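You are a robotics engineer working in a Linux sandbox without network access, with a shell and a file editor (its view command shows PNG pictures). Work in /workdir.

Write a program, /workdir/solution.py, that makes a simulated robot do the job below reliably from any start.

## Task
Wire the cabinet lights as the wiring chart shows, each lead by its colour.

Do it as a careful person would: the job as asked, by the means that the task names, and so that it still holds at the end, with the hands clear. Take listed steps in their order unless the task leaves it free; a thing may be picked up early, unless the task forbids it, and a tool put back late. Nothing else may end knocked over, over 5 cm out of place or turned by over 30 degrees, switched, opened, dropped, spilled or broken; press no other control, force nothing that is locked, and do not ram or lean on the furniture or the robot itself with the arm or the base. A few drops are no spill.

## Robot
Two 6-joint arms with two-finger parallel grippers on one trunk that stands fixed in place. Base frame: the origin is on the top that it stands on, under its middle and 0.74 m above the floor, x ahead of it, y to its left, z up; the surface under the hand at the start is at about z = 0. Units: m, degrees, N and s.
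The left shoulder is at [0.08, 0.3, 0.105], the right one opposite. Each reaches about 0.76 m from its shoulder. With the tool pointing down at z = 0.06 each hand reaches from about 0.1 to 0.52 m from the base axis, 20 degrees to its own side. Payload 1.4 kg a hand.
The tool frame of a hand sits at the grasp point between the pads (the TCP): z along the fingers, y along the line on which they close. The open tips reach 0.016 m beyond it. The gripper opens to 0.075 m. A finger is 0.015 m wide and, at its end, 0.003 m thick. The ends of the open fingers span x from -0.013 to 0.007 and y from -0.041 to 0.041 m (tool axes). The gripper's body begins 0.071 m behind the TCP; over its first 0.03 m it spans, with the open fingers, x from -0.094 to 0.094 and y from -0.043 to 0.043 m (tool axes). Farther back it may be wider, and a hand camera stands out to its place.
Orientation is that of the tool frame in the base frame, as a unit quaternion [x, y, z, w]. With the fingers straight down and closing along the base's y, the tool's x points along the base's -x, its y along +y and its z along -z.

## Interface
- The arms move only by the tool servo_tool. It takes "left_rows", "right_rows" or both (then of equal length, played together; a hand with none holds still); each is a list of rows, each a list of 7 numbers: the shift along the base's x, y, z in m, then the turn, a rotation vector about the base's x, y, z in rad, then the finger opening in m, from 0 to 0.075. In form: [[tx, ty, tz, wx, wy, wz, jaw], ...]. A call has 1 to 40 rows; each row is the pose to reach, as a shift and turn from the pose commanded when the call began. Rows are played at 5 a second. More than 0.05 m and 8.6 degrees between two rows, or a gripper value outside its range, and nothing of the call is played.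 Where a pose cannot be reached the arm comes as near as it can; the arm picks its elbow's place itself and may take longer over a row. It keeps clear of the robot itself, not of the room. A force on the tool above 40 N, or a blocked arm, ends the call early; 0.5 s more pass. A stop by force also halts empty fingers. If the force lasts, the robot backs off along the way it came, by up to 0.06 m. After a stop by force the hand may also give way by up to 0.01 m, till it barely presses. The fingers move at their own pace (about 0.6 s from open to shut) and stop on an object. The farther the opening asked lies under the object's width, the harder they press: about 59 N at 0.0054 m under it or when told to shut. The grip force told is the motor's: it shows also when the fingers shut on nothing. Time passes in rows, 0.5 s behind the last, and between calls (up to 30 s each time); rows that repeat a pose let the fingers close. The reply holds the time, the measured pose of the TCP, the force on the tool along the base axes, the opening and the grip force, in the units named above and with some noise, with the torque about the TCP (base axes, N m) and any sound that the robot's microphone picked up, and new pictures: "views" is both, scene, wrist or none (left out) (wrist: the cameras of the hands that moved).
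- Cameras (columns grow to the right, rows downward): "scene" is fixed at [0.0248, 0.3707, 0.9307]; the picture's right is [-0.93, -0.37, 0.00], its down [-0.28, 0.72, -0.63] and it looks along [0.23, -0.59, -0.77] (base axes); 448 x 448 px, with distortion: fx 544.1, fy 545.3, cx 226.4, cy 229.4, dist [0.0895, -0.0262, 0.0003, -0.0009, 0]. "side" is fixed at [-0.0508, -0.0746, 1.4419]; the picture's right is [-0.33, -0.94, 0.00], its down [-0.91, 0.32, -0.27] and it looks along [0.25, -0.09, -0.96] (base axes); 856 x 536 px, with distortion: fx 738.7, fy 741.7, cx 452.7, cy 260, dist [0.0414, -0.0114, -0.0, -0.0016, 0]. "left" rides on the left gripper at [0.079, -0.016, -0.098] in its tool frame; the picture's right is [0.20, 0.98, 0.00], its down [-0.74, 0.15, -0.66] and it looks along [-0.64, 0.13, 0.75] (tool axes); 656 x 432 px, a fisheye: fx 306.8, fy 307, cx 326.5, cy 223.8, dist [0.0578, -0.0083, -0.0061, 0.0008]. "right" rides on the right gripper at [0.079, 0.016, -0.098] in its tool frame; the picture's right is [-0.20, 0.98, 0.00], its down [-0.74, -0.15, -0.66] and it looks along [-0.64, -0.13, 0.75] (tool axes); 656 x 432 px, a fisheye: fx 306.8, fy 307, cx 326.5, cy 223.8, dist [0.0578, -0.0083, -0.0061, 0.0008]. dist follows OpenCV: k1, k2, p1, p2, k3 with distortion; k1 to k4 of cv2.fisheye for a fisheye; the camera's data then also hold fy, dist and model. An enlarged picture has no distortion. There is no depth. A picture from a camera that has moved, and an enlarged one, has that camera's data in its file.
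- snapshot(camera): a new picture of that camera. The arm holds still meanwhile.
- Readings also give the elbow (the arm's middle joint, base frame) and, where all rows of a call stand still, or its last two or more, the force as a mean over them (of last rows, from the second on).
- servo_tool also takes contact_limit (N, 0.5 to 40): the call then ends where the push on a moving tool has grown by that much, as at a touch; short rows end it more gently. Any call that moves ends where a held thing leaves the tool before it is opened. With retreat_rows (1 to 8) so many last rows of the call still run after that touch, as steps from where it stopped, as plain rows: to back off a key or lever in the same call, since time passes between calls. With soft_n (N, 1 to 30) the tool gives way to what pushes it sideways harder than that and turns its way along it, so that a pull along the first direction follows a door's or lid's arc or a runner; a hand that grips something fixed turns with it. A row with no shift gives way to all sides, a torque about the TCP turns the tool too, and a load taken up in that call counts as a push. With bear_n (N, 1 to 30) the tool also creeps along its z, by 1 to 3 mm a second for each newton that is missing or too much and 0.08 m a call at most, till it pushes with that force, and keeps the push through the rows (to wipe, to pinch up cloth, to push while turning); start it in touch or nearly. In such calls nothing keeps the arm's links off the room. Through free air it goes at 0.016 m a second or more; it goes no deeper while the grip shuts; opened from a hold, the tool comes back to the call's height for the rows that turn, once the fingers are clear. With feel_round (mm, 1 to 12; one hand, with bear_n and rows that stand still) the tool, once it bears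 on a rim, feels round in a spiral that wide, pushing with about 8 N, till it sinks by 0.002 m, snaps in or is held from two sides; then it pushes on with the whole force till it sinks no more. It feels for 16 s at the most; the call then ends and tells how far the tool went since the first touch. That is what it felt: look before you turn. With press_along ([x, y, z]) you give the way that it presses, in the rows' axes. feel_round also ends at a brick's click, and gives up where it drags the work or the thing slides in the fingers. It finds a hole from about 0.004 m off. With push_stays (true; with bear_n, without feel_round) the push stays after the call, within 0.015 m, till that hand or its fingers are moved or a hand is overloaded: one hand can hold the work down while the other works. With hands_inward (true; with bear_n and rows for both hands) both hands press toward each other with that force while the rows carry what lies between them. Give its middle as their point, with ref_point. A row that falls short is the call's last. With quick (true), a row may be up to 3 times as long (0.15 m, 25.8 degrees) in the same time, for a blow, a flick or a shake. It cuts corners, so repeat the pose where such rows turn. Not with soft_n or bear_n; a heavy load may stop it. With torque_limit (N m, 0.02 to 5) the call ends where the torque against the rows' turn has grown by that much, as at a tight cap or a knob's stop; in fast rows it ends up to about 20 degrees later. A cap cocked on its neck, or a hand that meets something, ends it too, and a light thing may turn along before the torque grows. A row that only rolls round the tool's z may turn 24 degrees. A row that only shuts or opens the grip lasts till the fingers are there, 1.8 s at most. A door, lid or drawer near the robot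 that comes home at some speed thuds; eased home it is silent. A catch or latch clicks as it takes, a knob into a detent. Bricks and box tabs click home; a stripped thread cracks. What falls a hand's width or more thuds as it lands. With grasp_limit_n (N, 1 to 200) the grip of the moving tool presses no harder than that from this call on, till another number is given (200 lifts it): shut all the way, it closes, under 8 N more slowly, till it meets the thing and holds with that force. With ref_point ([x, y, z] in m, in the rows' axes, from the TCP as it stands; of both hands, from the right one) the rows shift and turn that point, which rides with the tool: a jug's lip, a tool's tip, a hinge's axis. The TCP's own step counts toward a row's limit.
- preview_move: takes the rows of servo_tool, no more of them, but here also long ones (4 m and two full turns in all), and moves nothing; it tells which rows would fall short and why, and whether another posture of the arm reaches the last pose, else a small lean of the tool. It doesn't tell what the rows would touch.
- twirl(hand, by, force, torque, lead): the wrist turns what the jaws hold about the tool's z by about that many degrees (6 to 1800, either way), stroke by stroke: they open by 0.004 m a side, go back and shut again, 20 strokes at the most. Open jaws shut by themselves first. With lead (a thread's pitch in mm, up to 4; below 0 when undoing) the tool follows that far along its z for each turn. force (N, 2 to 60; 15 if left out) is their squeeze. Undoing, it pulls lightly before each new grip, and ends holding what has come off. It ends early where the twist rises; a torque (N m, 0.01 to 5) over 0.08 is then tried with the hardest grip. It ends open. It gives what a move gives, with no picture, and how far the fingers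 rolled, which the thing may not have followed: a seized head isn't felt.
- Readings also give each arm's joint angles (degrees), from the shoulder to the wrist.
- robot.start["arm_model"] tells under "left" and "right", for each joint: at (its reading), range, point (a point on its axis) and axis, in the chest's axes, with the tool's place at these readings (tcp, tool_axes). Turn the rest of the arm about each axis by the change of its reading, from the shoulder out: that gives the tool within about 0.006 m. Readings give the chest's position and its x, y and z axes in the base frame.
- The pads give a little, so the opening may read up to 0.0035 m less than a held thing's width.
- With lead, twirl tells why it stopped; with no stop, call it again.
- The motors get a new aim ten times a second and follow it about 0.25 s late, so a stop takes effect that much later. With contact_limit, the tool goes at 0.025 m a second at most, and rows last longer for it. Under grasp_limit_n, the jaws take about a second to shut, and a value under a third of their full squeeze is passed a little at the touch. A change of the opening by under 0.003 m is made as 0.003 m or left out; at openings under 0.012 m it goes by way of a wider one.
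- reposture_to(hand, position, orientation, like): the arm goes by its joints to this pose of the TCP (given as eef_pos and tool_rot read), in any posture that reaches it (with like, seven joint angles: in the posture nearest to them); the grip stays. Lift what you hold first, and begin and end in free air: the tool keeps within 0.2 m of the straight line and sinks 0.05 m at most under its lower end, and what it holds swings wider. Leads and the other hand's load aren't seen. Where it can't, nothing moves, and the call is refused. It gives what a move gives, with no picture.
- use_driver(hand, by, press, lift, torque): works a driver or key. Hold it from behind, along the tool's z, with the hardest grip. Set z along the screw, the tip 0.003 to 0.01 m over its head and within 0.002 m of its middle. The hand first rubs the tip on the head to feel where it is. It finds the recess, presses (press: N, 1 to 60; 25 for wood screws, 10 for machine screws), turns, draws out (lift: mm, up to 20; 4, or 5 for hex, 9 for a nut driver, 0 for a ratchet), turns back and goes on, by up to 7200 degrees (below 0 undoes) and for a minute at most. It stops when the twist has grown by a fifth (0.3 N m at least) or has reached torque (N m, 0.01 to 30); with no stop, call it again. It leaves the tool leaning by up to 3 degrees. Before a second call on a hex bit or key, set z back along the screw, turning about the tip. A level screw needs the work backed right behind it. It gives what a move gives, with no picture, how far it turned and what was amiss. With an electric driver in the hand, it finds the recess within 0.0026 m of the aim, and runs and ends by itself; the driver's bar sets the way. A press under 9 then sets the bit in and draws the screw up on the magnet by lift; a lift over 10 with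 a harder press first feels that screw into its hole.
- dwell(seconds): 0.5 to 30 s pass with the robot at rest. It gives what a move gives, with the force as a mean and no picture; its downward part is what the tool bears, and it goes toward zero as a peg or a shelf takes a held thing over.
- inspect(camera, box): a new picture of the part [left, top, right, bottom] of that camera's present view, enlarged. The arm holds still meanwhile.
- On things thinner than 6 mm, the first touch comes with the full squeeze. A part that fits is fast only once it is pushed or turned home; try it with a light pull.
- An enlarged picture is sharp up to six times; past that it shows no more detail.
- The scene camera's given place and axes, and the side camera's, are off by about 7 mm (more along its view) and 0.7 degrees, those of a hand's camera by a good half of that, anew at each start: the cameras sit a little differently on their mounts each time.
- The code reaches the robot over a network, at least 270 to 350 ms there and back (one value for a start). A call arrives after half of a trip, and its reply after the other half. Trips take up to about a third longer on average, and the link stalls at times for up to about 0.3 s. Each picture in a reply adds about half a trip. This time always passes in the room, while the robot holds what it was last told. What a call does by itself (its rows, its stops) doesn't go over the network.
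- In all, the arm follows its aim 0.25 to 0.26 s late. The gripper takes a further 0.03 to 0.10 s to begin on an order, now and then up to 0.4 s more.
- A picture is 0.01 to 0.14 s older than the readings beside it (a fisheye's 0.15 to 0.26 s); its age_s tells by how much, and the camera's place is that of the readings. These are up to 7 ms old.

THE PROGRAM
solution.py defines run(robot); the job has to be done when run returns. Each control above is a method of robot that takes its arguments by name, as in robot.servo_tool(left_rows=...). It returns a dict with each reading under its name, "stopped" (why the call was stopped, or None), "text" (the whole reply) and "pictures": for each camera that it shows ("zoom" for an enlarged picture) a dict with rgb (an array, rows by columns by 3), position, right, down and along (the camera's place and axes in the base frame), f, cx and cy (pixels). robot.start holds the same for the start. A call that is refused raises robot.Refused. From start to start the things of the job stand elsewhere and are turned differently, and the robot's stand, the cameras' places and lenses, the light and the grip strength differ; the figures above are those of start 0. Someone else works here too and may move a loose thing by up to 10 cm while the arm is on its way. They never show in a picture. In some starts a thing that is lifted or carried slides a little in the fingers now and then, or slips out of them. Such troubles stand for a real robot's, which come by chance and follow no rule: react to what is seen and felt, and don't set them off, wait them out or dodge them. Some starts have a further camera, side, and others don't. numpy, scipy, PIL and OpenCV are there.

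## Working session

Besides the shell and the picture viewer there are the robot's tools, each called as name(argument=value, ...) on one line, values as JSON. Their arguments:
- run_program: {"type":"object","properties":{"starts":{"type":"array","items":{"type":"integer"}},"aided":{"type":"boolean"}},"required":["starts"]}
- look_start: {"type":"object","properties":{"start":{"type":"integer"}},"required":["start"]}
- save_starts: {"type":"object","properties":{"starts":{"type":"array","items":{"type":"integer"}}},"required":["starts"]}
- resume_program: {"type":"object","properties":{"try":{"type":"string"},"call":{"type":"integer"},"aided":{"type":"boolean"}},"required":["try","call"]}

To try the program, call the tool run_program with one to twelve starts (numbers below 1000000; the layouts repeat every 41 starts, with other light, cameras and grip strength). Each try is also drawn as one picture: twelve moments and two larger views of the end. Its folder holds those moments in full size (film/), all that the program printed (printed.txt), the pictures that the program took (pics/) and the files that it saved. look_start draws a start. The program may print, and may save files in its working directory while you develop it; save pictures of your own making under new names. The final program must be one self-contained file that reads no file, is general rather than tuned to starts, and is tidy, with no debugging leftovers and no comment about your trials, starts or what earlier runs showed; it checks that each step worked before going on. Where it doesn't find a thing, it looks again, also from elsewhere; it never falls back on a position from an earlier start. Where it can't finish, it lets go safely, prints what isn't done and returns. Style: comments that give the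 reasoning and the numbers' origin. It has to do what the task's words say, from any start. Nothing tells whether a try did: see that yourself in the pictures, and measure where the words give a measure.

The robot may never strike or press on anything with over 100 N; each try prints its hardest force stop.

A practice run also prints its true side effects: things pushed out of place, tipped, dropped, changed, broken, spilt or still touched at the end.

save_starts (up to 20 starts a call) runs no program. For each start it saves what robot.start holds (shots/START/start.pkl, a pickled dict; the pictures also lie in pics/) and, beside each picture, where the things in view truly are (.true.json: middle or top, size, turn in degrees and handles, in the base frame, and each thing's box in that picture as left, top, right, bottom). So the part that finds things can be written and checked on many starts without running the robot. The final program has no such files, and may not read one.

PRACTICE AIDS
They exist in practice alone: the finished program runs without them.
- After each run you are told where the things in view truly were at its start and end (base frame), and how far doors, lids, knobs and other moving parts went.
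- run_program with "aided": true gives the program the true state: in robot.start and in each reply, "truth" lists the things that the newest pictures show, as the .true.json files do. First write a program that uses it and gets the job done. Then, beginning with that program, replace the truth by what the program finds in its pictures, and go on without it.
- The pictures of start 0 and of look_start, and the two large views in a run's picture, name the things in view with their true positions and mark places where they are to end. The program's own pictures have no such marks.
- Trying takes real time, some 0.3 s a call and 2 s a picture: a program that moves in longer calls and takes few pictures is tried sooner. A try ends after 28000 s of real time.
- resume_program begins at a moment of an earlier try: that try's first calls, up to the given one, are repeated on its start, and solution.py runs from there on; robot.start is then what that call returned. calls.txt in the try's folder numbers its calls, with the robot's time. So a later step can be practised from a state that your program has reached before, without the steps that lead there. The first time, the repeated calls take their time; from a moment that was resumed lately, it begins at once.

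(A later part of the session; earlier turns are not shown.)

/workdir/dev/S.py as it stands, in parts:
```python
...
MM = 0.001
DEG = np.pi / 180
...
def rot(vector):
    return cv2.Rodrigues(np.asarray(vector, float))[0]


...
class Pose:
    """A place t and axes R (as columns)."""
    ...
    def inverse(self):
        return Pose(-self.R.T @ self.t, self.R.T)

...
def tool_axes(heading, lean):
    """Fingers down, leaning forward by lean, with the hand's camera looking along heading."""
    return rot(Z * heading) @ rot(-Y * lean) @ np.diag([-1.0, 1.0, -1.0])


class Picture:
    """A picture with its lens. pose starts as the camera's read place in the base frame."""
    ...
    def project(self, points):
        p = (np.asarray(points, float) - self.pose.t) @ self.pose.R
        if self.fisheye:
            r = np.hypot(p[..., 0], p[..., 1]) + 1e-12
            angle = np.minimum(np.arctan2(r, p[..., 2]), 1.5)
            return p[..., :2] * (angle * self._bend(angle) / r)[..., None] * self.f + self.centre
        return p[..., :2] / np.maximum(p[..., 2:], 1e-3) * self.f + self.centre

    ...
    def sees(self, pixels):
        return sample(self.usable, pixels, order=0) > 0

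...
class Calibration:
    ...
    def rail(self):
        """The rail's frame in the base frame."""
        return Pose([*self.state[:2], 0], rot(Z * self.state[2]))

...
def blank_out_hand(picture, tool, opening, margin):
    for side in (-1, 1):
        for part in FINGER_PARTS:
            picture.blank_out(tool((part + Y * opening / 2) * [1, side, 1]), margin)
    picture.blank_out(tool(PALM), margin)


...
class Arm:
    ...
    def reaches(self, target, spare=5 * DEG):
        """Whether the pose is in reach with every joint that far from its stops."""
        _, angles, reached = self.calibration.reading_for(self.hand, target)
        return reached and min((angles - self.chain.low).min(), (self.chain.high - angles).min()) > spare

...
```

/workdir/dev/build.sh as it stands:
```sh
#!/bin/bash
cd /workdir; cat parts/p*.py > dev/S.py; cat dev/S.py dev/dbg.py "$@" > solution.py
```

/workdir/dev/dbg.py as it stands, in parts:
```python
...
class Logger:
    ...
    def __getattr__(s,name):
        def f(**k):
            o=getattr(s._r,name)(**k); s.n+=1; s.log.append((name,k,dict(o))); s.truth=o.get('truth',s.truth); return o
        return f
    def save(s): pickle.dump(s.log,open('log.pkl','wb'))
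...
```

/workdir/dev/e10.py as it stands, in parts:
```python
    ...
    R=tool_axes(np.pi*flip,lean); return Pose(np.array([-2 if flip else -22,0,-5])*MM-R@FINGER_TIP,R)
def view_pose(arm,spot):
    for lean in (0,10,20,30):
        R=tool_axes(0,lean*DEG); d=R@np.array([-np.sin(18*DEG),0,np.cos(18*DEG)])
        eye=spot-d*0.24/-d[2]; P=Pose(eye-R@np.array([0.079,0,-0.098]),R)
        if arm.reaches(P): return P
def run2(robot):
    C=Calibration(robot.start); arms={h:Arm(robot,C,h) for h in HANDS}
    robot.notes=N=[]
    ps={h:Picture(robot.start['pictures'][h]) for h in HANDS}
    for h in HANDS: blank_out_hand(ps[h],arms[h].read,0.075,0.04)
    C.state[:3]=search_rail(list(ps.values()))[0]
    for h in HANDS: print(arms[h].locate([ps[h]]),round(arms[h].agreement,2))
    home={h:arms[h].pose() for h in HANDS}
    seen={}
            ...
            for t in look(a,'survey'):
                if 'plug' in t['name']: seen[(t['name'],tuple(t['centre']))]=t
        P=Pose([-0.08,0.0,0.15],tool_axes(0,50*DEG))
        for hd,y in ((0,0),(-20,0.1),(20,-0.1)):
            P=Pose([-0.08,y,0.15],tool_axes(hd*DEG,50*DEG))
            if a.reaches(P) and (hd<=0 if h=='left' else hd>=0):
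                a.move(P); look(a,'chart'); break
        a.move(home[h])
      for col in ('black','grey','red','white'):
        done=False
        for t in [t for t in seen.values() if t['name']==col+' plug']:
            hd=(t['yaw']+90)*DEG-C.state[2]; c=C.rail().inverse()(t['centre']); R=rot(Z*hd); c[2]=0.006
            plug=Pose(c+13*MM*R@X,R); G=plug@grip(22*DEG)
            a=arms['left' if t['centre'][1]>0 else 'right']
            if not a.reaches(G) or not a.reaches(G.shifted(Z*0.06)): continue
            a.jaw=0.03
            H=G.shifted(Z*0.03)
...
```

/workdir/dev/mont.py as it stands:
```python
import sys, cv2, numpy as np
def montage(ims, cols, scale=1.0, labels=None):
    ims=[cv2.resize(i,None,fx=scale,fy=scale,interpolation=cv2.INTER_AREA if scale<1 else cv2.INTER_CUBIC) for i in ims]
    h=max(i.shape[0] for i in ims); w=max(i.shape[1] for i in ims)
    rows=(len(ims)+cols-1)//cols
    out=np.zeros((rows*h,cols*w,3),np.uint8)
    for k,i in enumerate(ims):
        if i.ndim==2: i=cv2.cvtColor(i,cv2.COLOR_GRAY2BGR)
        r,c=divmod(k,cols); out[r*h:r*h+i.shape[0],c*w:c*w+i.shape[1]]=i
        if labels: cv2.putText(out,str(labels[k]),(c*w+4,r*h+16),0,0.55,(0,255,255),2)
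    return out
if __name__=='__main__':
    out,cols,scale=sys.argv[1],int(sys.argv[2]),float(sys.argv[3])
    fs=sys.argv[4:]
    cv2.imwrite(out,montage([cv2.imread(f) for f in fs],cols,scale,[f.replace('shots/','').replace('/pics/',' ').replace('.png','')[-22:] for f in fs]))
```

run_program(starts=[1,2,7,9,14,20,25,40], aided=true)

```text
start 1: the program crashed; ended at 0 s after 0 calls; force stops 0; side effects: none; picture: runs/016_start1/film.png
truly, at the start (base frame, m): grey lead middle [0.276, 0.198, 0.002]; grey plug middle [0.388, 0.19, 0.006], turned -120.0 degrees; grey plug middle [0.338, 0.104, 0.006], turned -121.0 degrees; black lead middle [0.2, 0.296, 0.002]; black plug middle [0.296, 0.369, 0.006], turned -69.0 degrees; black plug middle [0.3, 0.269, 0.006], turned -77.0 degrees; white lead middle [0.214, -0.288, 0.002]; white plug middle [0.294, -0.208, 0.006], turned -71.0 degrees; white plug middle [0.326, -0.303, 0.006], turned -71.0 degrees; red lead middle [0.192, -0.064, 0.002]; red plug middle [0.252, 0.031, 0.006], turned -59.0 degrees; red plug middle [0.304, -0.054, 0.006], turned -59.0 degrees; pine offcut middle [0.665, -0.44, 0.01], turned -87.0 degrees; pine offcut middle [0.66, 0.48, 0.01], turned -92.0 degrees; wiring chart middle [0.686, -0.012, 0.133], turned -90.0 degrees
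truly, at the end (base frame, m): grey lead middle [0.276, 0.198, 0.002]; grey plug middle [0.388, 0.19, 0.006], turned -120.0 degrees; grey plug middle [0.338, 0.104, 0.006], turned -121.0 degrees; black lead middle [0.2, 0.296, 0.002]; black plug middle [0.296, 0.369, 0.006], turned -69.0 degrees; black plug middle [0.3, 0.269, 0.006], turned -77.0 degrees; white lead middle [0.214, -0.288, 0.002]; white plug middle [0.294, -0.208, 0.006], turned -71.0 degrees; white plug middle [0.326, -0.303, 0.006], turned -71.0 degrees; red lead middle [0.192, -0.064, 0.002]; red plug middle [0.252, 0.031, 0.006], turned -59.0 degrees; red plug middle [0.304, -0.054, 0.006], turned -59.0 degrees; pine offcut middle [0.665, -0.44, 0.01], turned -87.0 degrees; pine offcut middle [0.66, 0.48, 0.01], turned -92.0 degrees; wiring chart middle [0.686, -0.012, 0.133], turned -90.0 degrees
Traceback (most recent call last):
KeyError: 'run'

start 2: the program crashed; ended at 0 s after 0 calls; force stops 0; side effects: none; picture: runs/016_start2/film.png
truly, at the start (base frame, m): grey lead middle [0.266, 0.101, 0.002]; grey plug middle [0.379, 0.102, 0.006], turned -115.0 degrees; grey plug middle [0.336, 0.013, 0.006], turned -115.0 degrees; black lead middle [0.279, 0.277, 0.002]; black plug middle [0.377, 0.332, 0.006], turned -87.0 degrees; black plug middle [0.383, 0.233, 0.006], turned -87.0 degrees; white lead middle [0.306, -0.233, 0.002]; white plug middle [0.397, -0.166, 0.006], turned -80.0 degrees; white plug middle [0.414, -0.265, 0.006], turned -80.0 degrees; red lead middle [0.293, -0.04, 0.002]; red plug middle [0.402, -0.01, 0.006], turned -100.0 degrees; red plug middle [0.383, -0.108, 0.006], turned -101.0 degrees; pine offcut middle [0.665, -0.44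, 0.01], turned -87.0 degrees; pine offcut middle [0.66, 0.48, 0.01], turned -92.0 degrees; wiring chart middle [0.66, 0.038, 0.133], turned -87.0 degrees
truly, at the end (base frame, m): grey lead middle [0.266, 0.101, 0.002]; grey plug middle [0.379, 0.102, 0.006], turned -115.0 degrees; grey plug middle [0.336, 0.013, 0.006], turned -115.0 degrees; black lead middle [0.279, 0.277, 0.002]; black plug middle [0.377, 0.332, 0.006], turned -87.0 degrees; black plug middle [0.383, 0.233, 0.006], turned -87.0 degrees; white lead middle [0.306, -0.233, 0.002]; white plug middle [0.397, -0.166, 0.006], turned -80.0 degrees; white plug middle [0.414, -0.265, 0.006], turned -80.0 degrees; red lead middle [0.293, -0.04, 0.002]; red plug middle [0.402, -0.01, 0.006], turned -100.0 degrees; red plug middle [0.383, -0.108, 0.006], turned -101.0 degrees; pine offcut middle [0.665, -0.44, 0.01], turned -87.0 degrees; pine offcut middle [0.66, 0.48, 0.01], turned -92.0 degrees; wiring chart middle [0.66, 0.038, 0.133], turned -87.0 degrees
Traceback (most recent call last):
KeyError: 'run'

start 7: the program crashed; ended at 0 s after 0 calls; force stops 0; side effects: none; picture: runs/016_start7/film.png
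truly, at the start (base frame, m): grey lead middle [0.185, -0.231, 0.002]; grey plug middle [0.277, -0.167, 0.006], turned -81.0 degrees; grey plug middle [0.292, -0.266, 0.006], turned -82.0 degrees; black lead middle [0.246, 0.001, 0.002]; black plug middle [0.358, 0.007, 0.006], turned -113.0 degrees; black plug middle [0.319, -0.085, 0.006], turned -113.0 degrees; white lead middle [0.258, -0.561, 0.002]; white plug middle [0.335, -0.479, 0.006], turned -69.0 degrees; white plug middle [0.37, -0.572, 0.006], turned -69.0 degrees; red lead middle [0.203, -0.339, 0.002]; red plug middle [0.311, -0.305, 0.006], turned -100.0 degrees; red plug middle [0.293, -0.403, 0.006], turned -100.0 degrees; wiring chart middle [0.61, -0.286, 0.133], turned -89.0 degrees; pine offcut middle [0.61, 0.18, 0.01], turned -92.0 degrees
truly, at the end (base frame, m): grey lead middle [0.185, -0.231, 0.002]; grey plug middle [0.277, -0.167, 0.006], turned -81.0 degrees; grey plug middle [0.292, -0.266, 0.006], turned -82.0 degrees; black lead middle [0.246, 0.001, 0.002]; black plug middle [0.358, 0.007, 0.006], turned -113.0 degrees; black plug middle [0.319, -0.085, 0.006], turned -113.0 degrees; white lead middle [0.258, -0.561, 0.002]; white plug middle [0.335, -0.479, 0.006], turned -69.0 degrees; white plug middle [0.37, -0.572, 0.006], turned -69.0 degrees; red lead middle [0.203, -0.339, 0.002]; red plug middle [0.311, -0.305, 0.006], turned -100.0 degrees; red plug middle [0.293, -0.403, 0.006], turned -100.0 degrees; wiring chart middle [0.61, -0.286, 0.133], turned -89.0 degrees; pine offcut middle [0.61, 0.18, 0.01], turned -92.0 degrees
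Traceback (most recent call last):
KeyError: 'run'

start 9: the program crashed; ended at 0 s after 0 calls; force stops 0; side effects: none; picture: runs/016_start9/film.png
truly, at the start (base frame, m): grey lead middle [0.185, -0.033, 0.003]; grey plug middle [0.232, 0.07, 0.006], turned -50.0 degrees; grey plug middle [0.295, -0.007, 0.006], turned -50.0 degrees; black lead middle [0.171, 0.036, 0.002]; black plug middle [0.21, 0.141, 0.006], turned -47.0 degrees; black plug middle [0.278, 0.068, 0.006], turned -47.0 degrees; white lead middle [0.442, -0.366, 0.002]; white plug middle [0.443, -0.253, 0.006], turned -26.0 degrees; white plug middle [0.532, -0.298, 0.006], turned -27.0 degrees; red lead middle [0.302, -0.223, 0.002]; red plug middle [0.35, -0.121, 0.006], turned -52.0 degrees; red plug middle [0.412, -0.2, 0.006], turned -52.0 degrees; pine offcut middle [0.233, 0.488, 0.01], turned -47.0 degrees; wiring chart middle [0.568, 0.147, 0.133], turned -48.0 degrees
truly, at the end (base frame, m): grey lead middle [0.185, -0.033, 0.003]; grey plug middle [0.232, 0.07, 0.006], turned -50.0 degrees; grey plug middle [0.295, -0.007, 0.006], turned -50.0 degrees; black lead middle [0.171, 0.036, 0.002]; black plug middle [0.21, 0.141, 0.006], turned -47.0 degrees; black plug middle [0.278, 0.068, 0.006], turned -47.0 degrees; white lead middle [0.442, -0.366, 0.002]; white plug middle [0.443, -0.253, 0.006], turned -26.0 degrees; white plug middle [0.532, -0.298, 0.006], turned -27.0 degrees; red lead middle [0.302, -0.223, 0.002]; red plug middle [0.35, -0.121, 0.006], turned -52.0 degrees; red plug middle [0.412, -0.2, 0.006], turned -52.0 degrees; pine offcut middle [0.233, 0.488, 0.01], turned -47.0 degrees; wiring chart middle [0.568, 0.147, 0.133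], turned -48.0 degrees
Traceback (most recent call last):
KeyError: 'run'

start 14: the program crashed; ended at 0 s after 0 calls; force stops 0; side effects: none; picture: runs/016_start14/film.png
truly, at the start (base frame, m): grey lead middle [0.313, -0.116, 0.003]; grey plug middle [0.416, -0.069, 0.006], turned -93.0 degrees; grey plug middle [0.411, -0.17, 0.006], turned -93.0 degrees; black lead middle [0.307, -0.063, 0.002]; black plug middle [0.403, -0.006, 0.006], turned -86.0 degrees; black plug middle [0.411, -0.105, 0.006], turned -86.0 degrees; white lead middle [0.287, -0.522, 0.002]; white plug middle [0.4, -0.528, 0.006], turned -120.0 degrees; white plug middle [0.351, -0.615, 0.006], turned -120.0 degrees; red lead middle [0.226, -0.424, 0.002]; red plug middle [0.275, -0.323, 0.006], turned -52.0 degrees; red plug middle [0.337, -0.402, 0.006], turned -52.0 degrees; wiring chart middle [0.656, -0.267, 0.133], turned -92.0 degrees; pine offcut middle [0.66, 0.18, 0.01], turned -92.0 degrees
truly, at the end (base frame, m): grey lead middle [0.313, -0.116, 0.003]; grey plug middle [0.416, -0.069, 0.006], turned -93.0 degrees; grey plug middle [0.411, -0.17, 0.006], turned -93.0 degrees; black lead middle [0.307, -0.063, 0.002]; black plug middle [0.403, -0.006, 0.006], turned -86.0 degrees; black plug middle [0.411, -0.105, 0.006], turned -86.0 degrees; white lead middle [0.287, -0.522, 0.002]; white plug middle [0.4, -0.528, 0.006], turned -120.0 degrees; white plug middle [0.351, -0.615, 0.006], turned -120.0 degrees; red lead middle [0.226, -0.424, 0.002]; red plug middle [0.275, -0.323, 0.006], turned -52.0 degrees; red plug middle [0.337, -0.402, 0.006], turned -52.0 degrees; wiring chart middle [0.656, -0.267, 0.133], turned -92.0 degrees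; pine offcut middle [0.66, 0.18, 0.01], turned -92.0 degrees
Traceback (most recent call last):
KeyError: 'run'

start 20: the program crashed; ended at 0 s after 0 calls; force stops 0; side effects: none; picture: runs/016_start20/film.png
truly, at the start (base frame, m): grey lead middle [0.27, 0.036, 0.002]; grey plug middle [0.339, 0.126, 0.006], turned -64.0 degrees; grey plug middle [0.383, 0.036, 0.006], turned -64.0 degrees; black lead middle [0.248, 0.308, 0.002]; black plug middle [0.361, 0.307, 0.006], turned -117.0 degrees; black plug middle [0.316, 0.218, 0.006], turned -117.0 degrees; white lead middle [0.172, -0.167, 0.002]; white plug middle [0.269, -0.11, 0.006], turned -86.0 degrees; white plug middle [0.276, -0.21, 0.006], turned -86.0 degrees; red lead middle [0.175, -0.052, 0.003]; red plug middle [0.246, 0.036, 0.007], turned -65.0 degrees; red plug middle [0.288, -0.055, 0.006], turned -65.0 degrees; pine offcut middle [0.665, -0.44, 0.01], turned -87.0 degrees; pine offcut middle [0.66, 0.48, 0.01], turned -92.0 degrees; wiring chart middle [0.652, 0.03, 0.133], turned -93.0 degrees
truly, at the end (base frame, m): grey lead middle [0.27, 0.036, 0.002]; grey plug middle [0.339, 0.126, 0.006], turned -64.0 degrees; grey plug middle [0.383, 0.036, 0.006], turned -64.0 degrees; black lead middle [0.248, 0.308, 0.002]; black plug middle [0.361, 0.307, 0.006], turned -117.0 degrees; black plug middle [0.316, 0.218, 0.006], turned -117.0 degrees; white lead middle [0.172, -0.167, 0.002]; white plug middle [0.269, -0.11, 0.006], turned -86.0 degrees; white plug middle [0.276, -0.21, 0.006], turned -86.0 degrees; red lead middle [0.175, -0.052, 0.003]; red plug middle [0.246, 0.036, 0.007], turned -65.0 degrees; red plug middle [0.288, -0.055, 0.006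], turned -65.0 degrees; pine offcut middle [0.665, -0.44, 0.01], turned -87.0 degrees; pine offcut middle [0.66, 0.48, 0.01], turned -92.0 degrees; wiring chart middle [0.652, 0.03, 0.133], turned -93.0 degrees
Traceback (most recent call last):
KeyError: 'run'

start 25: the program crashed; ended at 0 s after 0 calls; force stops 0; side effects: none; picture: runs/016_start25/film.png
truly, at the start (base frame, m): grey lead middle [0.261, 0.166, 0.002]; grey plug middle [0.371, 0.193, 0.006], turned -103.0 degrees; grey plug middle [0.349, 0.095, 0.006], turned -103.0 degrees; black lead middle [0.17, 0.172, 0.003]; black plug middle [0.255, 0.245, 0.006], turned -76.0 degrees; black plug middle [0.28, 0.148, 0.006], turned -75.0 degrees; white lead middle [0.305, -0.287, 0.002]; white plug middle [0.4, -0.226, 0.006], turned -84.0 degrees; white plug middle [0.411, -0.325, 0.006], turned -84.0 degrees; red lead middle [0.27, 0.029, 0.002]; red plug middle [0.382, 0.018, 0.006], turned -122.0 degrees; red plug middle [0.329, -0.067, 0.006], turned -122.0 degrees; pine offcut middle [0.665, -0.44, 0.01], turned -87.0 degrees; pine offcut middle [0.66, 0.48, 0.01], turned -92.0 degrees; wiring chart middle [0.677, 0.014, 0.133], turned -89.0 degrees
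truly, at the end (base frame, m): grey lead middle [0.261, 0.166, 0.002]; grey plug middle [0.371, 0.193, 0.006], turned -103.0 degrees; grey plug middle [0.349, 0.095, 0.006], turned -103.0 degrees; black lead middle [0.17, 0.172, 0.003]; black plug middle [0.255, 0.245, 0.006], turned -76.0 degrees; black plug middle [0.28, 0.148, 0.006], turned -75.0 degrees; white lead middle [0.305, -0.287, 0.002]; white plug middle [0.4, -0.226, 0.006], turned -84.0 degrees; white plug middle [0.411, -0.325, 0.006], turned -84.0 degrees; red lead middle [0.27, 0.029, 0.002]; red plug middle [0.382, 0.018, 0.006], turned -122.0 degrees; red plug middle [0.329, -0.067, 0.006], turned -122.0 degrees; pine offcut middle [0.665, -0.44, 0.01], turned -87.0 degrees; pine offcut middle [0.66, 0.48, 0.01], turned -92.0 degrees; wiring chart middle [0.677, 0.014, 0.133], turned -89.0 degrees
Traceback (most recent call last):
KeyError: 'run'

start 40: the program crashed; ended at 0 s after 0 calls; force stops 0; side effects: none; picture: runs/016_start40/film.png
truly, at the start (base frame, m): grey lead middle [0.218, -0.055, 0.002]; grey plug middle [0.329, -0.012, 0.006], turned -93.0 degrees; grey plug middle [0.307, -0.111, 0.006], turned -89.0 degrees; black lead middle [0.162, -0.047, 0.003]; black plug middle [0.235, 0.037, 0.006], turned -67.0 degrees; black plug middle [0.275, -0.054, 0.006], turned -68.0 degrees; white lead middle [0.153, -0.493, 0.002]; white plug middle [0.226, -0.408, 0.006], turned -67.0 degrees; white plug middle [0.265, -0.5, 0.006], turned -67.0 degrees; red lead middle [0.251, -0.294, 0.002]; red plug middle [0.331, -0.216, 0.006], turned -72.0 degrees; red plug middle [0.362, -0.311, 0.006], turned -72.0 degrees; wiring chart middle [0.627, -0.241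, 0.133], turned -90.0 degrees; pine offcut middle [0.61, 0.23, 0.01], turned -92.0 degrees
truly, at the end (base frame, m): grey lead middle [0.218, -0.055, 0.002]; grey plug middle [0.329, -0.012, 0.006], turned -93.0 degrees; grey plug middle [0.307, -0.111, 0.006], turned -89.0 degrees; black lead middle [0.162, -0.047, 0.003]; black plug middle [0.235, 0.037, 0.006], turned -67.0 degrees; black plug middle [0.275, -0.054, 0.006], turned -68.0 degrees; white lead middle [0.153, -0.493, 0.002]; white plug middle [0.226, -0.408, 0.006], turned -67.0 degrees; white plug middle [0.265, -0.5, 0.006], turned -67.0 degrees; red lead middle [0.251, -0.294, 0.002]; red plug middle [0.331, -0.216, 0.006], turned -72.0 degrees; red plug middle [0.362, -0.311, 0.006], turned -72.0 degrees; wiring chart middle [0.627, -0.241, 0.133], turned -90.0 degrees; pine offcut middle [0.61, 0.23, 0.01], turned -92.0 degrees
Traceback (most recent call last):
KeyError: 'run'
```

```bash
cd /workdir; rm -rf runs/016_*; cat >> dev/dbg.py <<'E'
def run(robot):
    import sys,traceback
    robot=Logger(robot); out=sys.stdout; sys.stdout=open('out.txt','w'); t0=time.time()
    try: run2(robot)
    except Exception: traceback.print_exc(file=sys.stdout); out.write(traceback.format_exc()[-600:])
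    finally:
        sys.stdout.flush(); sys.stdout=out; robot.save(); print('real',round(time.time()-t0),'cpu',round(time.process_time()))
E
dev/build.sh dev/e10.py
```

```text
(no output)
```

run_program(starts=[9], aided=true)

```text
start 9: the program ran to its end; ended at 106 s after 63 calls; force stops 0; side effects: none; picture: runs/017_start9/film.png
truly, at the start (base frame, m): grey lead middle [0.185, -0.033, 0.003]; grey plug middle [0.232, 0.07, 0.006], turned -50.0 degrees; grey plug middle [0.295, -0.007, 0.006], turned -50.0 degrees; black lead middle [0.171, 0.036, 0.002]; black plug middle [0.21, 0.141, 0.006], turned -47.0 degrees; black plug middle [0.278, 0.068, 0.006], turned -47.0 degrees; white lead middle [0.442, -0.366, 0.002]; white plug middle [0.443, -0.253, 0.006], turned -26.0 degrees; white plug middle [0.532, -0.298, 0.006], turned -27.0 degrees; red lead middle [0.302, -0.223, 0.002]; red plug middle [0.35, -0.121, 0.006], turned -52.0 degrees; red plug middle [0.412, -0.2, 0.006], turned -52.0 degrees; pine offcut middle [0.233, 0.488, 0.01], turned -47.0 degrees; wiring chart middle [0.568, 0.147, 0.133], turned -48.0 degrees
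truly, at the end (base frame, m): grey lead middle [0.187, -0.036, 0.003]; grey plug middle [0.233, 0.067, 0.006], turned -51.0 degrees; grey plug middle [0.295, -0.007, 0.006], turned -50.0 degrees; black lead middle [0.174, 0.031, 0.002]; black plug middle [0.215, 0.135, 0.006], turned -46.0 degrees; black plug middle [0.278, 0.068, 0.006], turned -47.0 degrees; white lead middle [0.442, -0.367, 0.002]; white plug middle [0.439, -0.253, 0.006], turned -25.0 degrees; white plug middle [0.532, -0.298, 0.006], turned -26.0 degrees; red lead middle [0.303, -0.227, 0.002]; red plug middle [0.349, -0.125, 0.006], turned -51.0 degrees; red plug middle [0.412, -0.2, 0.006], turned -52.0 degrees; pine offcut middle [0.233, 0.488, 0.01], turned -47.0 degrees; wiring chart middle [0.568, 0.147, 0.133], turned -48.0 degrees
real 179 cpu 5
```

```bash
cd /workdir; cat runs/*_start9/out.txt | cut -c1-500
```

```text
True 0.68
True 0.83
no view left 0.3
no view left 0.1
no view right -0.3
survey True 0.81 5.7 [-0.3 -0.2  0.2] [-0.1 -0.  -0.1]
chart True 0.81 5.8 [-0.4  0.1  0.3] [-0.3 -0.   0. ]
{'stopped': None, 'text': 'every row is in reach', 'every row is in reach': ''}
hover True 0.77 40.9 [0.8 0.  1.1] [ 0.3 -0.1  0.2]
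black 0.011
held True 0.83 1.9 [ 0.4 -0.3  0.4] [ 0.1 -0.   0. ]
{'stopped': None, 'text': 'every row is in reach', 'every row is in reach': ''}
hover True 0.78 3.9 [-0.5  0.4  0.6] [ 0.2  0.  -0.1]
grey 0.011
held True 0.8 1.2 [ 0.5 -0.1  0.1] [0.  0.1 0.1]
{'stopped': None, 'text': 'every row is in reach', 'every row is in reach': ''}
hover True 0.86 2.3 [-0.2 -0.1  0.4] [-0.3 -0.  -0.1]
red 0.0108
held True 0.85 0.6 [-0.  -0.1  0.2] [-0.1 -0.1  0.1]
{'stopped': None, 'text': 'every row is in reach', 'every row is in reach': ''}
hover True 0.85 2.9 [-0.3  0.2  0.4] [-0.   0.1 -0.2]
white 0.0106
held True 0.93 0.4 [-0.1 -0.1 -0. ] [ 0.1  0.1 -0.1]
```

```bash
cd /workdir; cd runs/017_start9/pics; python /workdir/dev/mont.py /workdir/dev/m.png 3 0.7 000_scene.png $(ls *_right.png | sed -n '2,3p') $(ls *zoom.png)
```

```text
(no output)
```

View /workdir/dev/m.png

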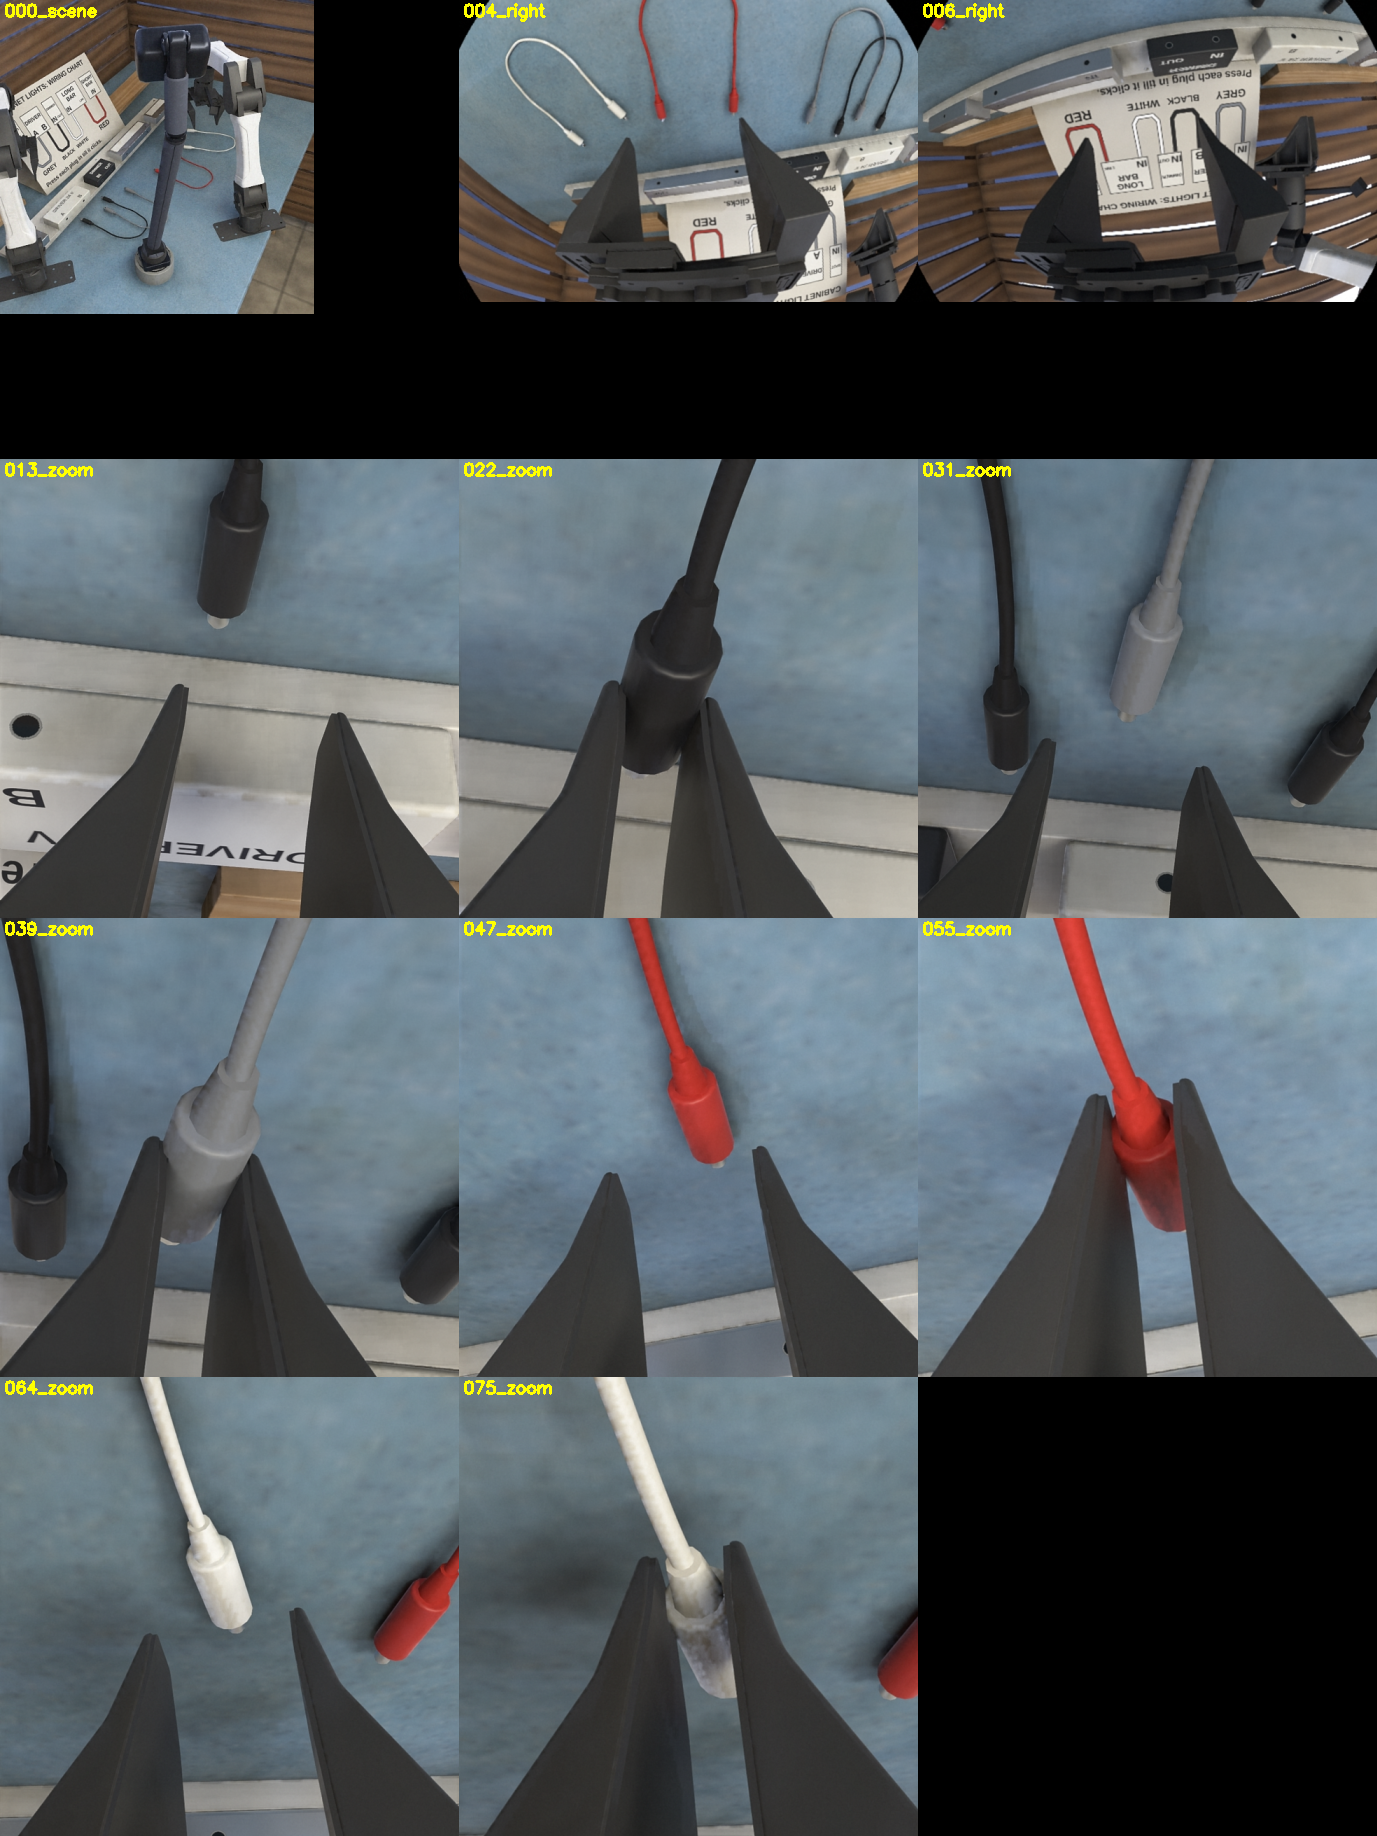

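```bash
cd /workdir; python - <<'E'
s=open('dev/e10.py').read()
a=s.index('def view_pose'); b=s.index('def run2')
s=s[:a]+'''def view_pose(arm,spot):
    base=arm.calibration.rail().inverse()(arm.chain.points[0]); radial=np.arctan2(*(spot-base)[1::-1])
    for height,lean,share in ((0.23,0,0),(0.23,0,0.5),(0.23,10,0.5),(0.2,0,0.5),(0.2,10,1),(0.2,20,1),(0.2,30,1)):
        R=tool_axes(share*radial,lean*DEG); d=R@np.array([-np.sin(18*DEG),0,np.cos(18*DEG)])
        eye=spot-d*height/-d[2]; P=Pose(eye-R@np.array([0.079,0,-0.098]),R)
        if arm.reaches(P,2*DEG): print('view',height,lean,share); return P
'''+s[b:]
s=s.replace("for col in ('black','grey','red','white'):","for col in ('black','grey','white'):")
open('dev/e10.py','w').write(s)
s=open('dev/dbg.py').read()
s=s.replace("o=getattr(s._r,name)(**k); s.n+=1; s.log.append((name,k,dict(o)))","t0=time.time(); o=getattr(s._r,name)(**k); s.n+=1; s.log.append((name,k,dict(o,real=time.time()-t0)))")
open('dev/dbg.py','w').write(s)
E
dev/build.sh dev/e10.py
```

```text
(no output)
```

run_program(starts=[1,14,25,40], aided=true)

```text
start 1: the program ran to its end; ended at 94 s after 59 calls; force stops 0; side effects: none; picture: runs/018_start1/film.png
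truly, at the start (base frame, m): grey lead middle [0.276, 0.198, 0.002]; grey plug middle [0.388, 0.19, 0.006], turned -120.0 degrees; grey plug middle [0.338, 0.104, 0.006], turned -121.0 degrees; black lead middle [0.2, 0.296, 0.002]; black plug middle [0.296, 0.369, 0.006], turned -69.0 degrees; black plug middle [0.3, 0.269, 0.006], turned -77.0 degrees; white lead middle [0.214, -0.288, 0.002]; white plug middle [0.294, -0.208, 0.006], turned -71.0 degrees; white plug middle [0.326, -0.303, 0.006], turned -71.0 degrees; red lead middle [0.192, -0.064, 0.002]; red plug middle [0.252, 0.031, 0.006], turned -59.0 degrees; red plug middle [0.304, -0.054, 0.006], turned -59.0 degrees; pine offcut middle [0.665, -0.44, 0.01], turned -87.0 degrees; pine offcut middle [0.66, 0.48, 0.01], turned -92.0 degrees; wiring chart middle [0.686, -0.012, 0.133], turned -90.0 degrees
truly, at the end (base frame, m): grey lead middle [0.271, 0.194, 0.002]; grey plug middle [0.384, 0.192, 0.006], turned -119.0 degrees; grey plug middle [0.338, 0.104, 0.006], turned -120.0 degrees; black lead middle [0.195, 0.295, 0.002]; black plug middle [0.284, 0.372, 0.006], turned -69.0 degrees; black plug middle [0.3, 0.269, 0.006], turned -77.0 degrees; white lead middle [0.212, -0.289, 0.002]; white plug middle [0.288, -0.206, 0.006], turned -70.0 degrees; white plug middle [0.326, -0.303, 0.006], turned -71.0 degrees; red lead middle [0.192, -0.064, 0.002]; red plug middle [0.252, 0.031, 0.006], turned -59.0 degrees; red plug middle [0.304, -0.054, 0.006], turned -59.0 degrees; pine offcut middle [0.665, -0.44, 0.01], turned -87.0 degrees; pine offcut middle [0.66, 0.48, 0.01], turned -92.0 degrees; wiring chart middle [0.686, -0.012, 0.133], turned -90.0 degrees
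real 198 cpu 6

start 14: the program ran to its end; ended at 103 s after 62 calls; force stops 0; side effects: none; picture: runs/018_start14/film.png
truly, at the start (base frame, m): grey lead middle [0.313, -0.116, 0.003]; grey plug middle [0.416, -0.069, 0.006], turned -93.0 degrees; grey plug middle [0.411, -0.17, 0.006], turned -93.0 degrees; black lead middle [0.307, -0.063, 0.002]; black plug middle [0.403, -0.006, 0.006], turned -86.0 degrees; black plug middle [0.411, -0.105, 0.006], turned -86.0 degrees; white lead middle [0.287, -0.522, 0.002]; white plug middle [0.4, -0.528, 0.006], turned -120.0 degrees; white plug middle [0.351, -0.615, 0.006], turned -120.0 degrees; red lead middle [0.226, -0.424, 0.002]; red plug middle [0.275, -0.323, 0.006], turned -52.0 degrees; red plug middle [0.337, -0.402, 0.006], turned -52.0 degrees; wiring chart middle [0.656, -0.267, 0.133], turned -92.0 degrees; pine offcut middle [0.66, 0.18, 0.01], turned -92.0 degrees
truly, at the end (base frame, m): grey lead middle [0.311, -0.114, 0.003]; grey plug middle [0.411, -0.059, 0.006], turned -89.0 degrees; grey plug middle [0.411, -0.169, 0.006], turned -92.0 degrees; black lead middle [0.305, -0.063, 0.002]; black plug middle [0.4, -0.001, 0.006], turned -84.0 degrees; black plug middle [0.411, -0.105, 0.006], turned -86.0 degrees; white lead middle [0.288, -0.518, 0.002]; white plug middle [0.406, -0.513, 0.006], turned -114.0 degrees; white plug middle [0.351, -0.615, 0.006], turned -120.0 degrees; red lead middle [0.225, -0.422, 0.002]; red plug middle [0.275, -0.323, 0.006], turned -52.0 degrees; red plug middle [0.337, -0.401, 0.006], turned -54.0 degrees; wiring chart middle [0.656, -0.267, 0.133], turned -92.0 degrees; pine offcut middle [0.66, 0.18, 0.01], turned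 -92.0 degrees
real 223 cpu 6

start 25: the program ran to its end; ended at 94 s after 62 calls; force stops 0; side effects: none; picture: runs/018_start25/film.png
truly, at the start (base frame, m): grey lead middle [0.261, 0.166, 0.002]; grey plug middle [0.371, 0.193, 0.006], turned -103.0 degrees; grey plug middle [0.349, 0.095, 0.006], turned -103.0 degrees; black lead middle [0.17, 0.172, 0.003]; black plug middle [0.255, 0.245, 0.006], turned -76.0 degrees; black plug middle [0.28, 0.148, 0.006], turned -75.0 degrees; white lead middle [0.305, -0.287, 0.002]; white plug middle [0.4, -0.226, 0.006], turned -84.0 degrees; white plug middle [0.411, -0.325, 0.006], turned -84.0 degrees; red lead middle [0.27, 0.029, 0.002]; red plug middle [0.382, 0.018, 0.006], turned -122.0 degrees; red plug middle [0.329, -0.067, 0.006], turned -122.0 degrees; pine offcut middle [0.665, -0.44, 0.01], turned -87.0 degrees; pine offcut middle [0.66, 0.48, 0.01], turned -92.0 degrees; wiring chart middle [0.677, 0.014, 0.133], turned -89.0 degrees
truly, at the end (base frame, m): grey lead middle [0.258, 0.167, 0.002]; grey plug middle [0.365, 0.195, 0.006], turned -103.0 degrees; grey plug middle [0.349, 0.095, 0.006], turned -104.0 degrees; black lead middle [0.168, 0.167, 0.003]; black plug middle [0.25, 0.24, 0.006], turned -75.0 degrees; black plug middle [0.28, 0.148, 0.006], turned -76.0 degrees; white lead middle [0.303, -0.29, 0.002]; white plug middle [0.396, -0.229, 0.006], turned -84.0 degrees; white plug middle [0.411, -0.325, 0.006], turned -84.0 degrees; red lead middle [0.27, 0.029, 0.002]; red plug middle [0.382, 0.018, 0.006], turned -122.0 degrees; red plug middle [0.329, -0.067, 0.006], turned -122.0 degrees; pine offcut middle [0.665, -0.44, 0.01], turned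 -87.0 degrees; pine offcut middle [0.66, 0.48, 0.01], turned -92.0 degrees; wiring chart middle [0.677, 0.014, 0.133], turned -89.0 degrees
real 207 cpu 6

start 40: the program ran to its end; ended at 107 s after 61 calls; force stops 0; side effects: none; picture: runs/018_start40/film.png
truly, at the start (base frame, m): grey lead middle [0.218, -0.055, 0.002]; grey plug middle [0.329, -0.012, 0.006], turned -93.0 degrees; grey plug middle [0.307, -0.111, 0.006], turned -89.0 degrees; black lead middle [0.162, -0.047, 0.003]; black plug middle [0.235, 0.037, 0.006], turned -67.0 degrees; black plug middle [0.275, -0.054, 0.006], turned -68.0 degrees; white lead middle [0.153, -0.493, 0.002]; white plug middle [0.226, -0.408, 0.006], turned -67.0 degrees; white plug middle [0.265, -0.5, 0.006], turned -67.0 degrees; red lead middle [0.251, -0.294, 0.002]; red plug middle [0.331, -0.216, 0.006], turned -72.0 degrees; red plug middle [0.362, -0.311, 0.006], turned -72.0 degrees; wiring chart middle [0.627, -0.241, 0.133], turned -90.0 degrees; pine offcut middle [0.61, 0.23, 0.01], turned -92.0 degrees
truly, at the end (base frame, m): grey lead middle [0.216, -0.055, 0.002]; grey plug middle [0.325, -0.01, 0.006], turned -92.0 degrees; grey plug middle [0.308, -0.111, 0.006], turned -92.0 degrees; black lead middle [0.161, -0.047, 0.003]; black plug middle [0.232, 0.042, 0.006], turned -65.0 degrees; black plug middle [0.275, -0.055, 0.006], turned -68.0 degrees; white lead middle [0.153, -0.496, 0.002]; white plug middle [0.225, -0.409, 0.006], turned -65.0 degrees; white plug middle [0.265, -0.5, 0.006], turned -67.0 degrees; red lead middle [0.251, -0.294, 0.002]; red plug middle [0.331, -0.216, 0.006], turned -72.0 degrees; red plug middle [0.362, -0.311, 0.006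], turned -72.0 degrees; wiring chart middle [0.627, -0.241, 0.133], turned -90.0 degrees; pine offcut middle [0.61, 0.23, 0.01], turned -92.0 degrees
real 218 cpu 6
```

```bash
cd /workdir; for r in runs/018_*; do grep -v "^{'stopped': None, 'text': 'every" $r/out.txt | cut -c1-300 | cut -d'[' -f1 | tr '\n' ';'; echo; done; python - <<'E'
import pickle,numpy as np
L=pickle.load(open('/workdir/runs/018_start1/log.pkl','rb'))
for n in ('servo_tool','snapshot','inspect','preview_move'):
    r=[o['real'] for m,k,o in L if m==n]; print(n,len(r),np.sum(r))
print([(len(k.get('left_rows',k.get('right_rows'))),round(o['real'],1)) for m,k,o in L if m=='servo_tool'])
E
```

```text
True 0.81;True 0.95;view 0.23 0 0;tips True;survey True 0.86 0.7 ;view 0.23 0 0;survey True 0.88 1.8 ;chart True 0.77 1.4 ;view 0.23 0 0;tips True;survey True 0.86 2.0 ;view 0.23 0 0;survey True 0.91 5.8 ;chart True 0.79 4.4 ;hover True 0.92 4.1 ;black 0.0108;held True 0.81 0.6 ;hover True 0.8 3.8 ;grey 0.0108;held True 0.76 2.1 ;hover True 0.78 8.1 ;white 0.0108;held True 0.81 5.7 ;
True 0.8;True 0.87;view 0.23 0 0;tips True;survey True 0.82 2.2 ;view 0.2 20 1;survey True 0.82 4.5 ;chart True 0.75 3.2 ;view 0.23 0 0;tips True;survey True 0.84 8.2 ;view 0.23 0 0;survey True 0.92 1.1 ;chart True 0.82 10.3 ;hover True 0.78 6.0 ;black 0.0108;held True 0.78 5.6 ;hover True 0.81 3.9 ;grey 0.011;held True 0.78 2.6 ;hover True 0.74 18.7 ;white 0.0108;held True 0.7 7.6 ;
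True 0.82;True 0.94;view 0.23 0 0;tips True;survey True 0.88 2.3 ;view 0.23 0 0;survey True 0.89 3.9 ;chart True 0.82 2.4 ;view 0.23 0 0;tips True;survey True 0.76 2.1 ;view 0.23 0 0;survey True 0.86 3.6 ;chart True 0.77 6.1 ;hover True 0.82 2.1 ;black 0.0108;held True 0.81 0.4 ;hover True 0.77 9.4 ;grey 0.0107;held True 0.81 1.8 ;hover True 0.71 3.0 ;white 0.011;held True 0.67 3.6 ;
True 0.8;True 0.86;view 0.23 0 0;tips True;survey True 0.64 3.4 ;view 0.2 10 1;survey True 0.69 12.9 ;chart True 0.68 3.7 ;view 0.23 0 0;tips True;survey True 0.79 4.4 ;view 0.23 0 0;survey True 0.73 2.4 ;chart True 0.76 13.8 ;hover True 0.72 3.2 ;black 0.0109;held True 0.77 5.6 ;hover True 0.73 3.6 ;grey 0.0109;held True 0.72 5.2 ;hover True 0.68 1.5 ;white 0.0109;held True 0.7 2.3 ;
servo_tool 36 133.78495693206787
snapshot 12 34.06648063659668
inspect 8 21.542482376098633
preview_move 3 3.944236993789673
[(7, 4.0), (9, 3.6), (13, 4.1), (12, 4.4), (7, 4.1), (9, 3.2), (13, 5.0), (13, 5.2), (13, 4.5), (5, 2.4), (1, 2.4), (1, 1.4), (1, 1.6), (1, 1.5), (1, 2.0), (5, 5.8), (7, 6.0), (1, 5.5), (14, 4.6), (14, 3.9), (5, 2.9), (1, 2.5), (1, 1.7), (1, 2.4), (5, 5.2), (7, 6.1), (1, 2.9), (15, 5.4), (12, 3.6), (6, 2.6), (1, 2.1), (1, 2.4), (5, 4.5), (7, 6.2), (1, 3.2), (13, 4.9)]
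```

```bash
cd /workdir; cat > dev/data.py <<'E'
from S import *
import pickle,glob
np.set_printoptions(suppress=True,linewidth=200,precision=2)
def load(pattern,tags):
    for r in sorted(glob.glob('/workdir/runs/'+pattern)):
        try: N=pickle.load(open(r+'/notes.pkl','rb'))
        except FileNotFoundError: continue
        L=pickle.load(open(r+'/log.pkl','rb'))
        for n in N:
            if n['tag'] not in tags: continue
            ps=[Picture(list(L[n['n']+i][2]['pictures'].values())[0]) for i in range(n['k'])]
            tool=Pose(*n['tool'])
            for p in ps: p.pose=Pose(*n['cam']); blank_out_hand(p,tool,n['opening'],0.02)
            rail=Pose([*n['state'][:2],0],rot(Z*n['state'][2]))
            T=[]
            for t in n['truth'] or []:
                if 'plug' in t['name']:
                    R=rot(Z*((t['yaw']+90)*DEG-n['state'][2])); T.append((t['name'].split()[0],Pose(rail.inverse()(t['centre'])+13*MM*R@X,R)))
            yield r.split('/')[-1],n,ps,tool,T
def top(p,cell=1*MM,xs=(-0.4,0.06),ys=(-0.45,0.45),z=0.006):
    x,y=np.arange(*xs,cell),np.arange(*ys,cell)
    g=np.stack(np.broadcast_arrays(x[:,None],y[None],z),-1); px=p.project(g).astype(np.float32)
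    return cv2.remap(p.rgb,px,None,cv2.INTER_LINEAR)*p.sees(px)[...,None].astype(np.uint8)
E
cat > dev/t9.py <<'E'
from data import *
from mont import montage
ims=[];lab=[]
for r,n,ps,tool,T in load('01[78]*',('survey',)):
    if len(ims)<20 and n['n']<20: ims.append(top(ps[0])[::-1,::-1,::-1]); lab.append(r+n['hand'])
cv2.imwrite('dev/m.png',montage(ims[:12:2]+ims[13::2],2,0.8,lab[:12:2]+lab[13::2]))
E
python dev/t9.py
```

```text
(no output)
```

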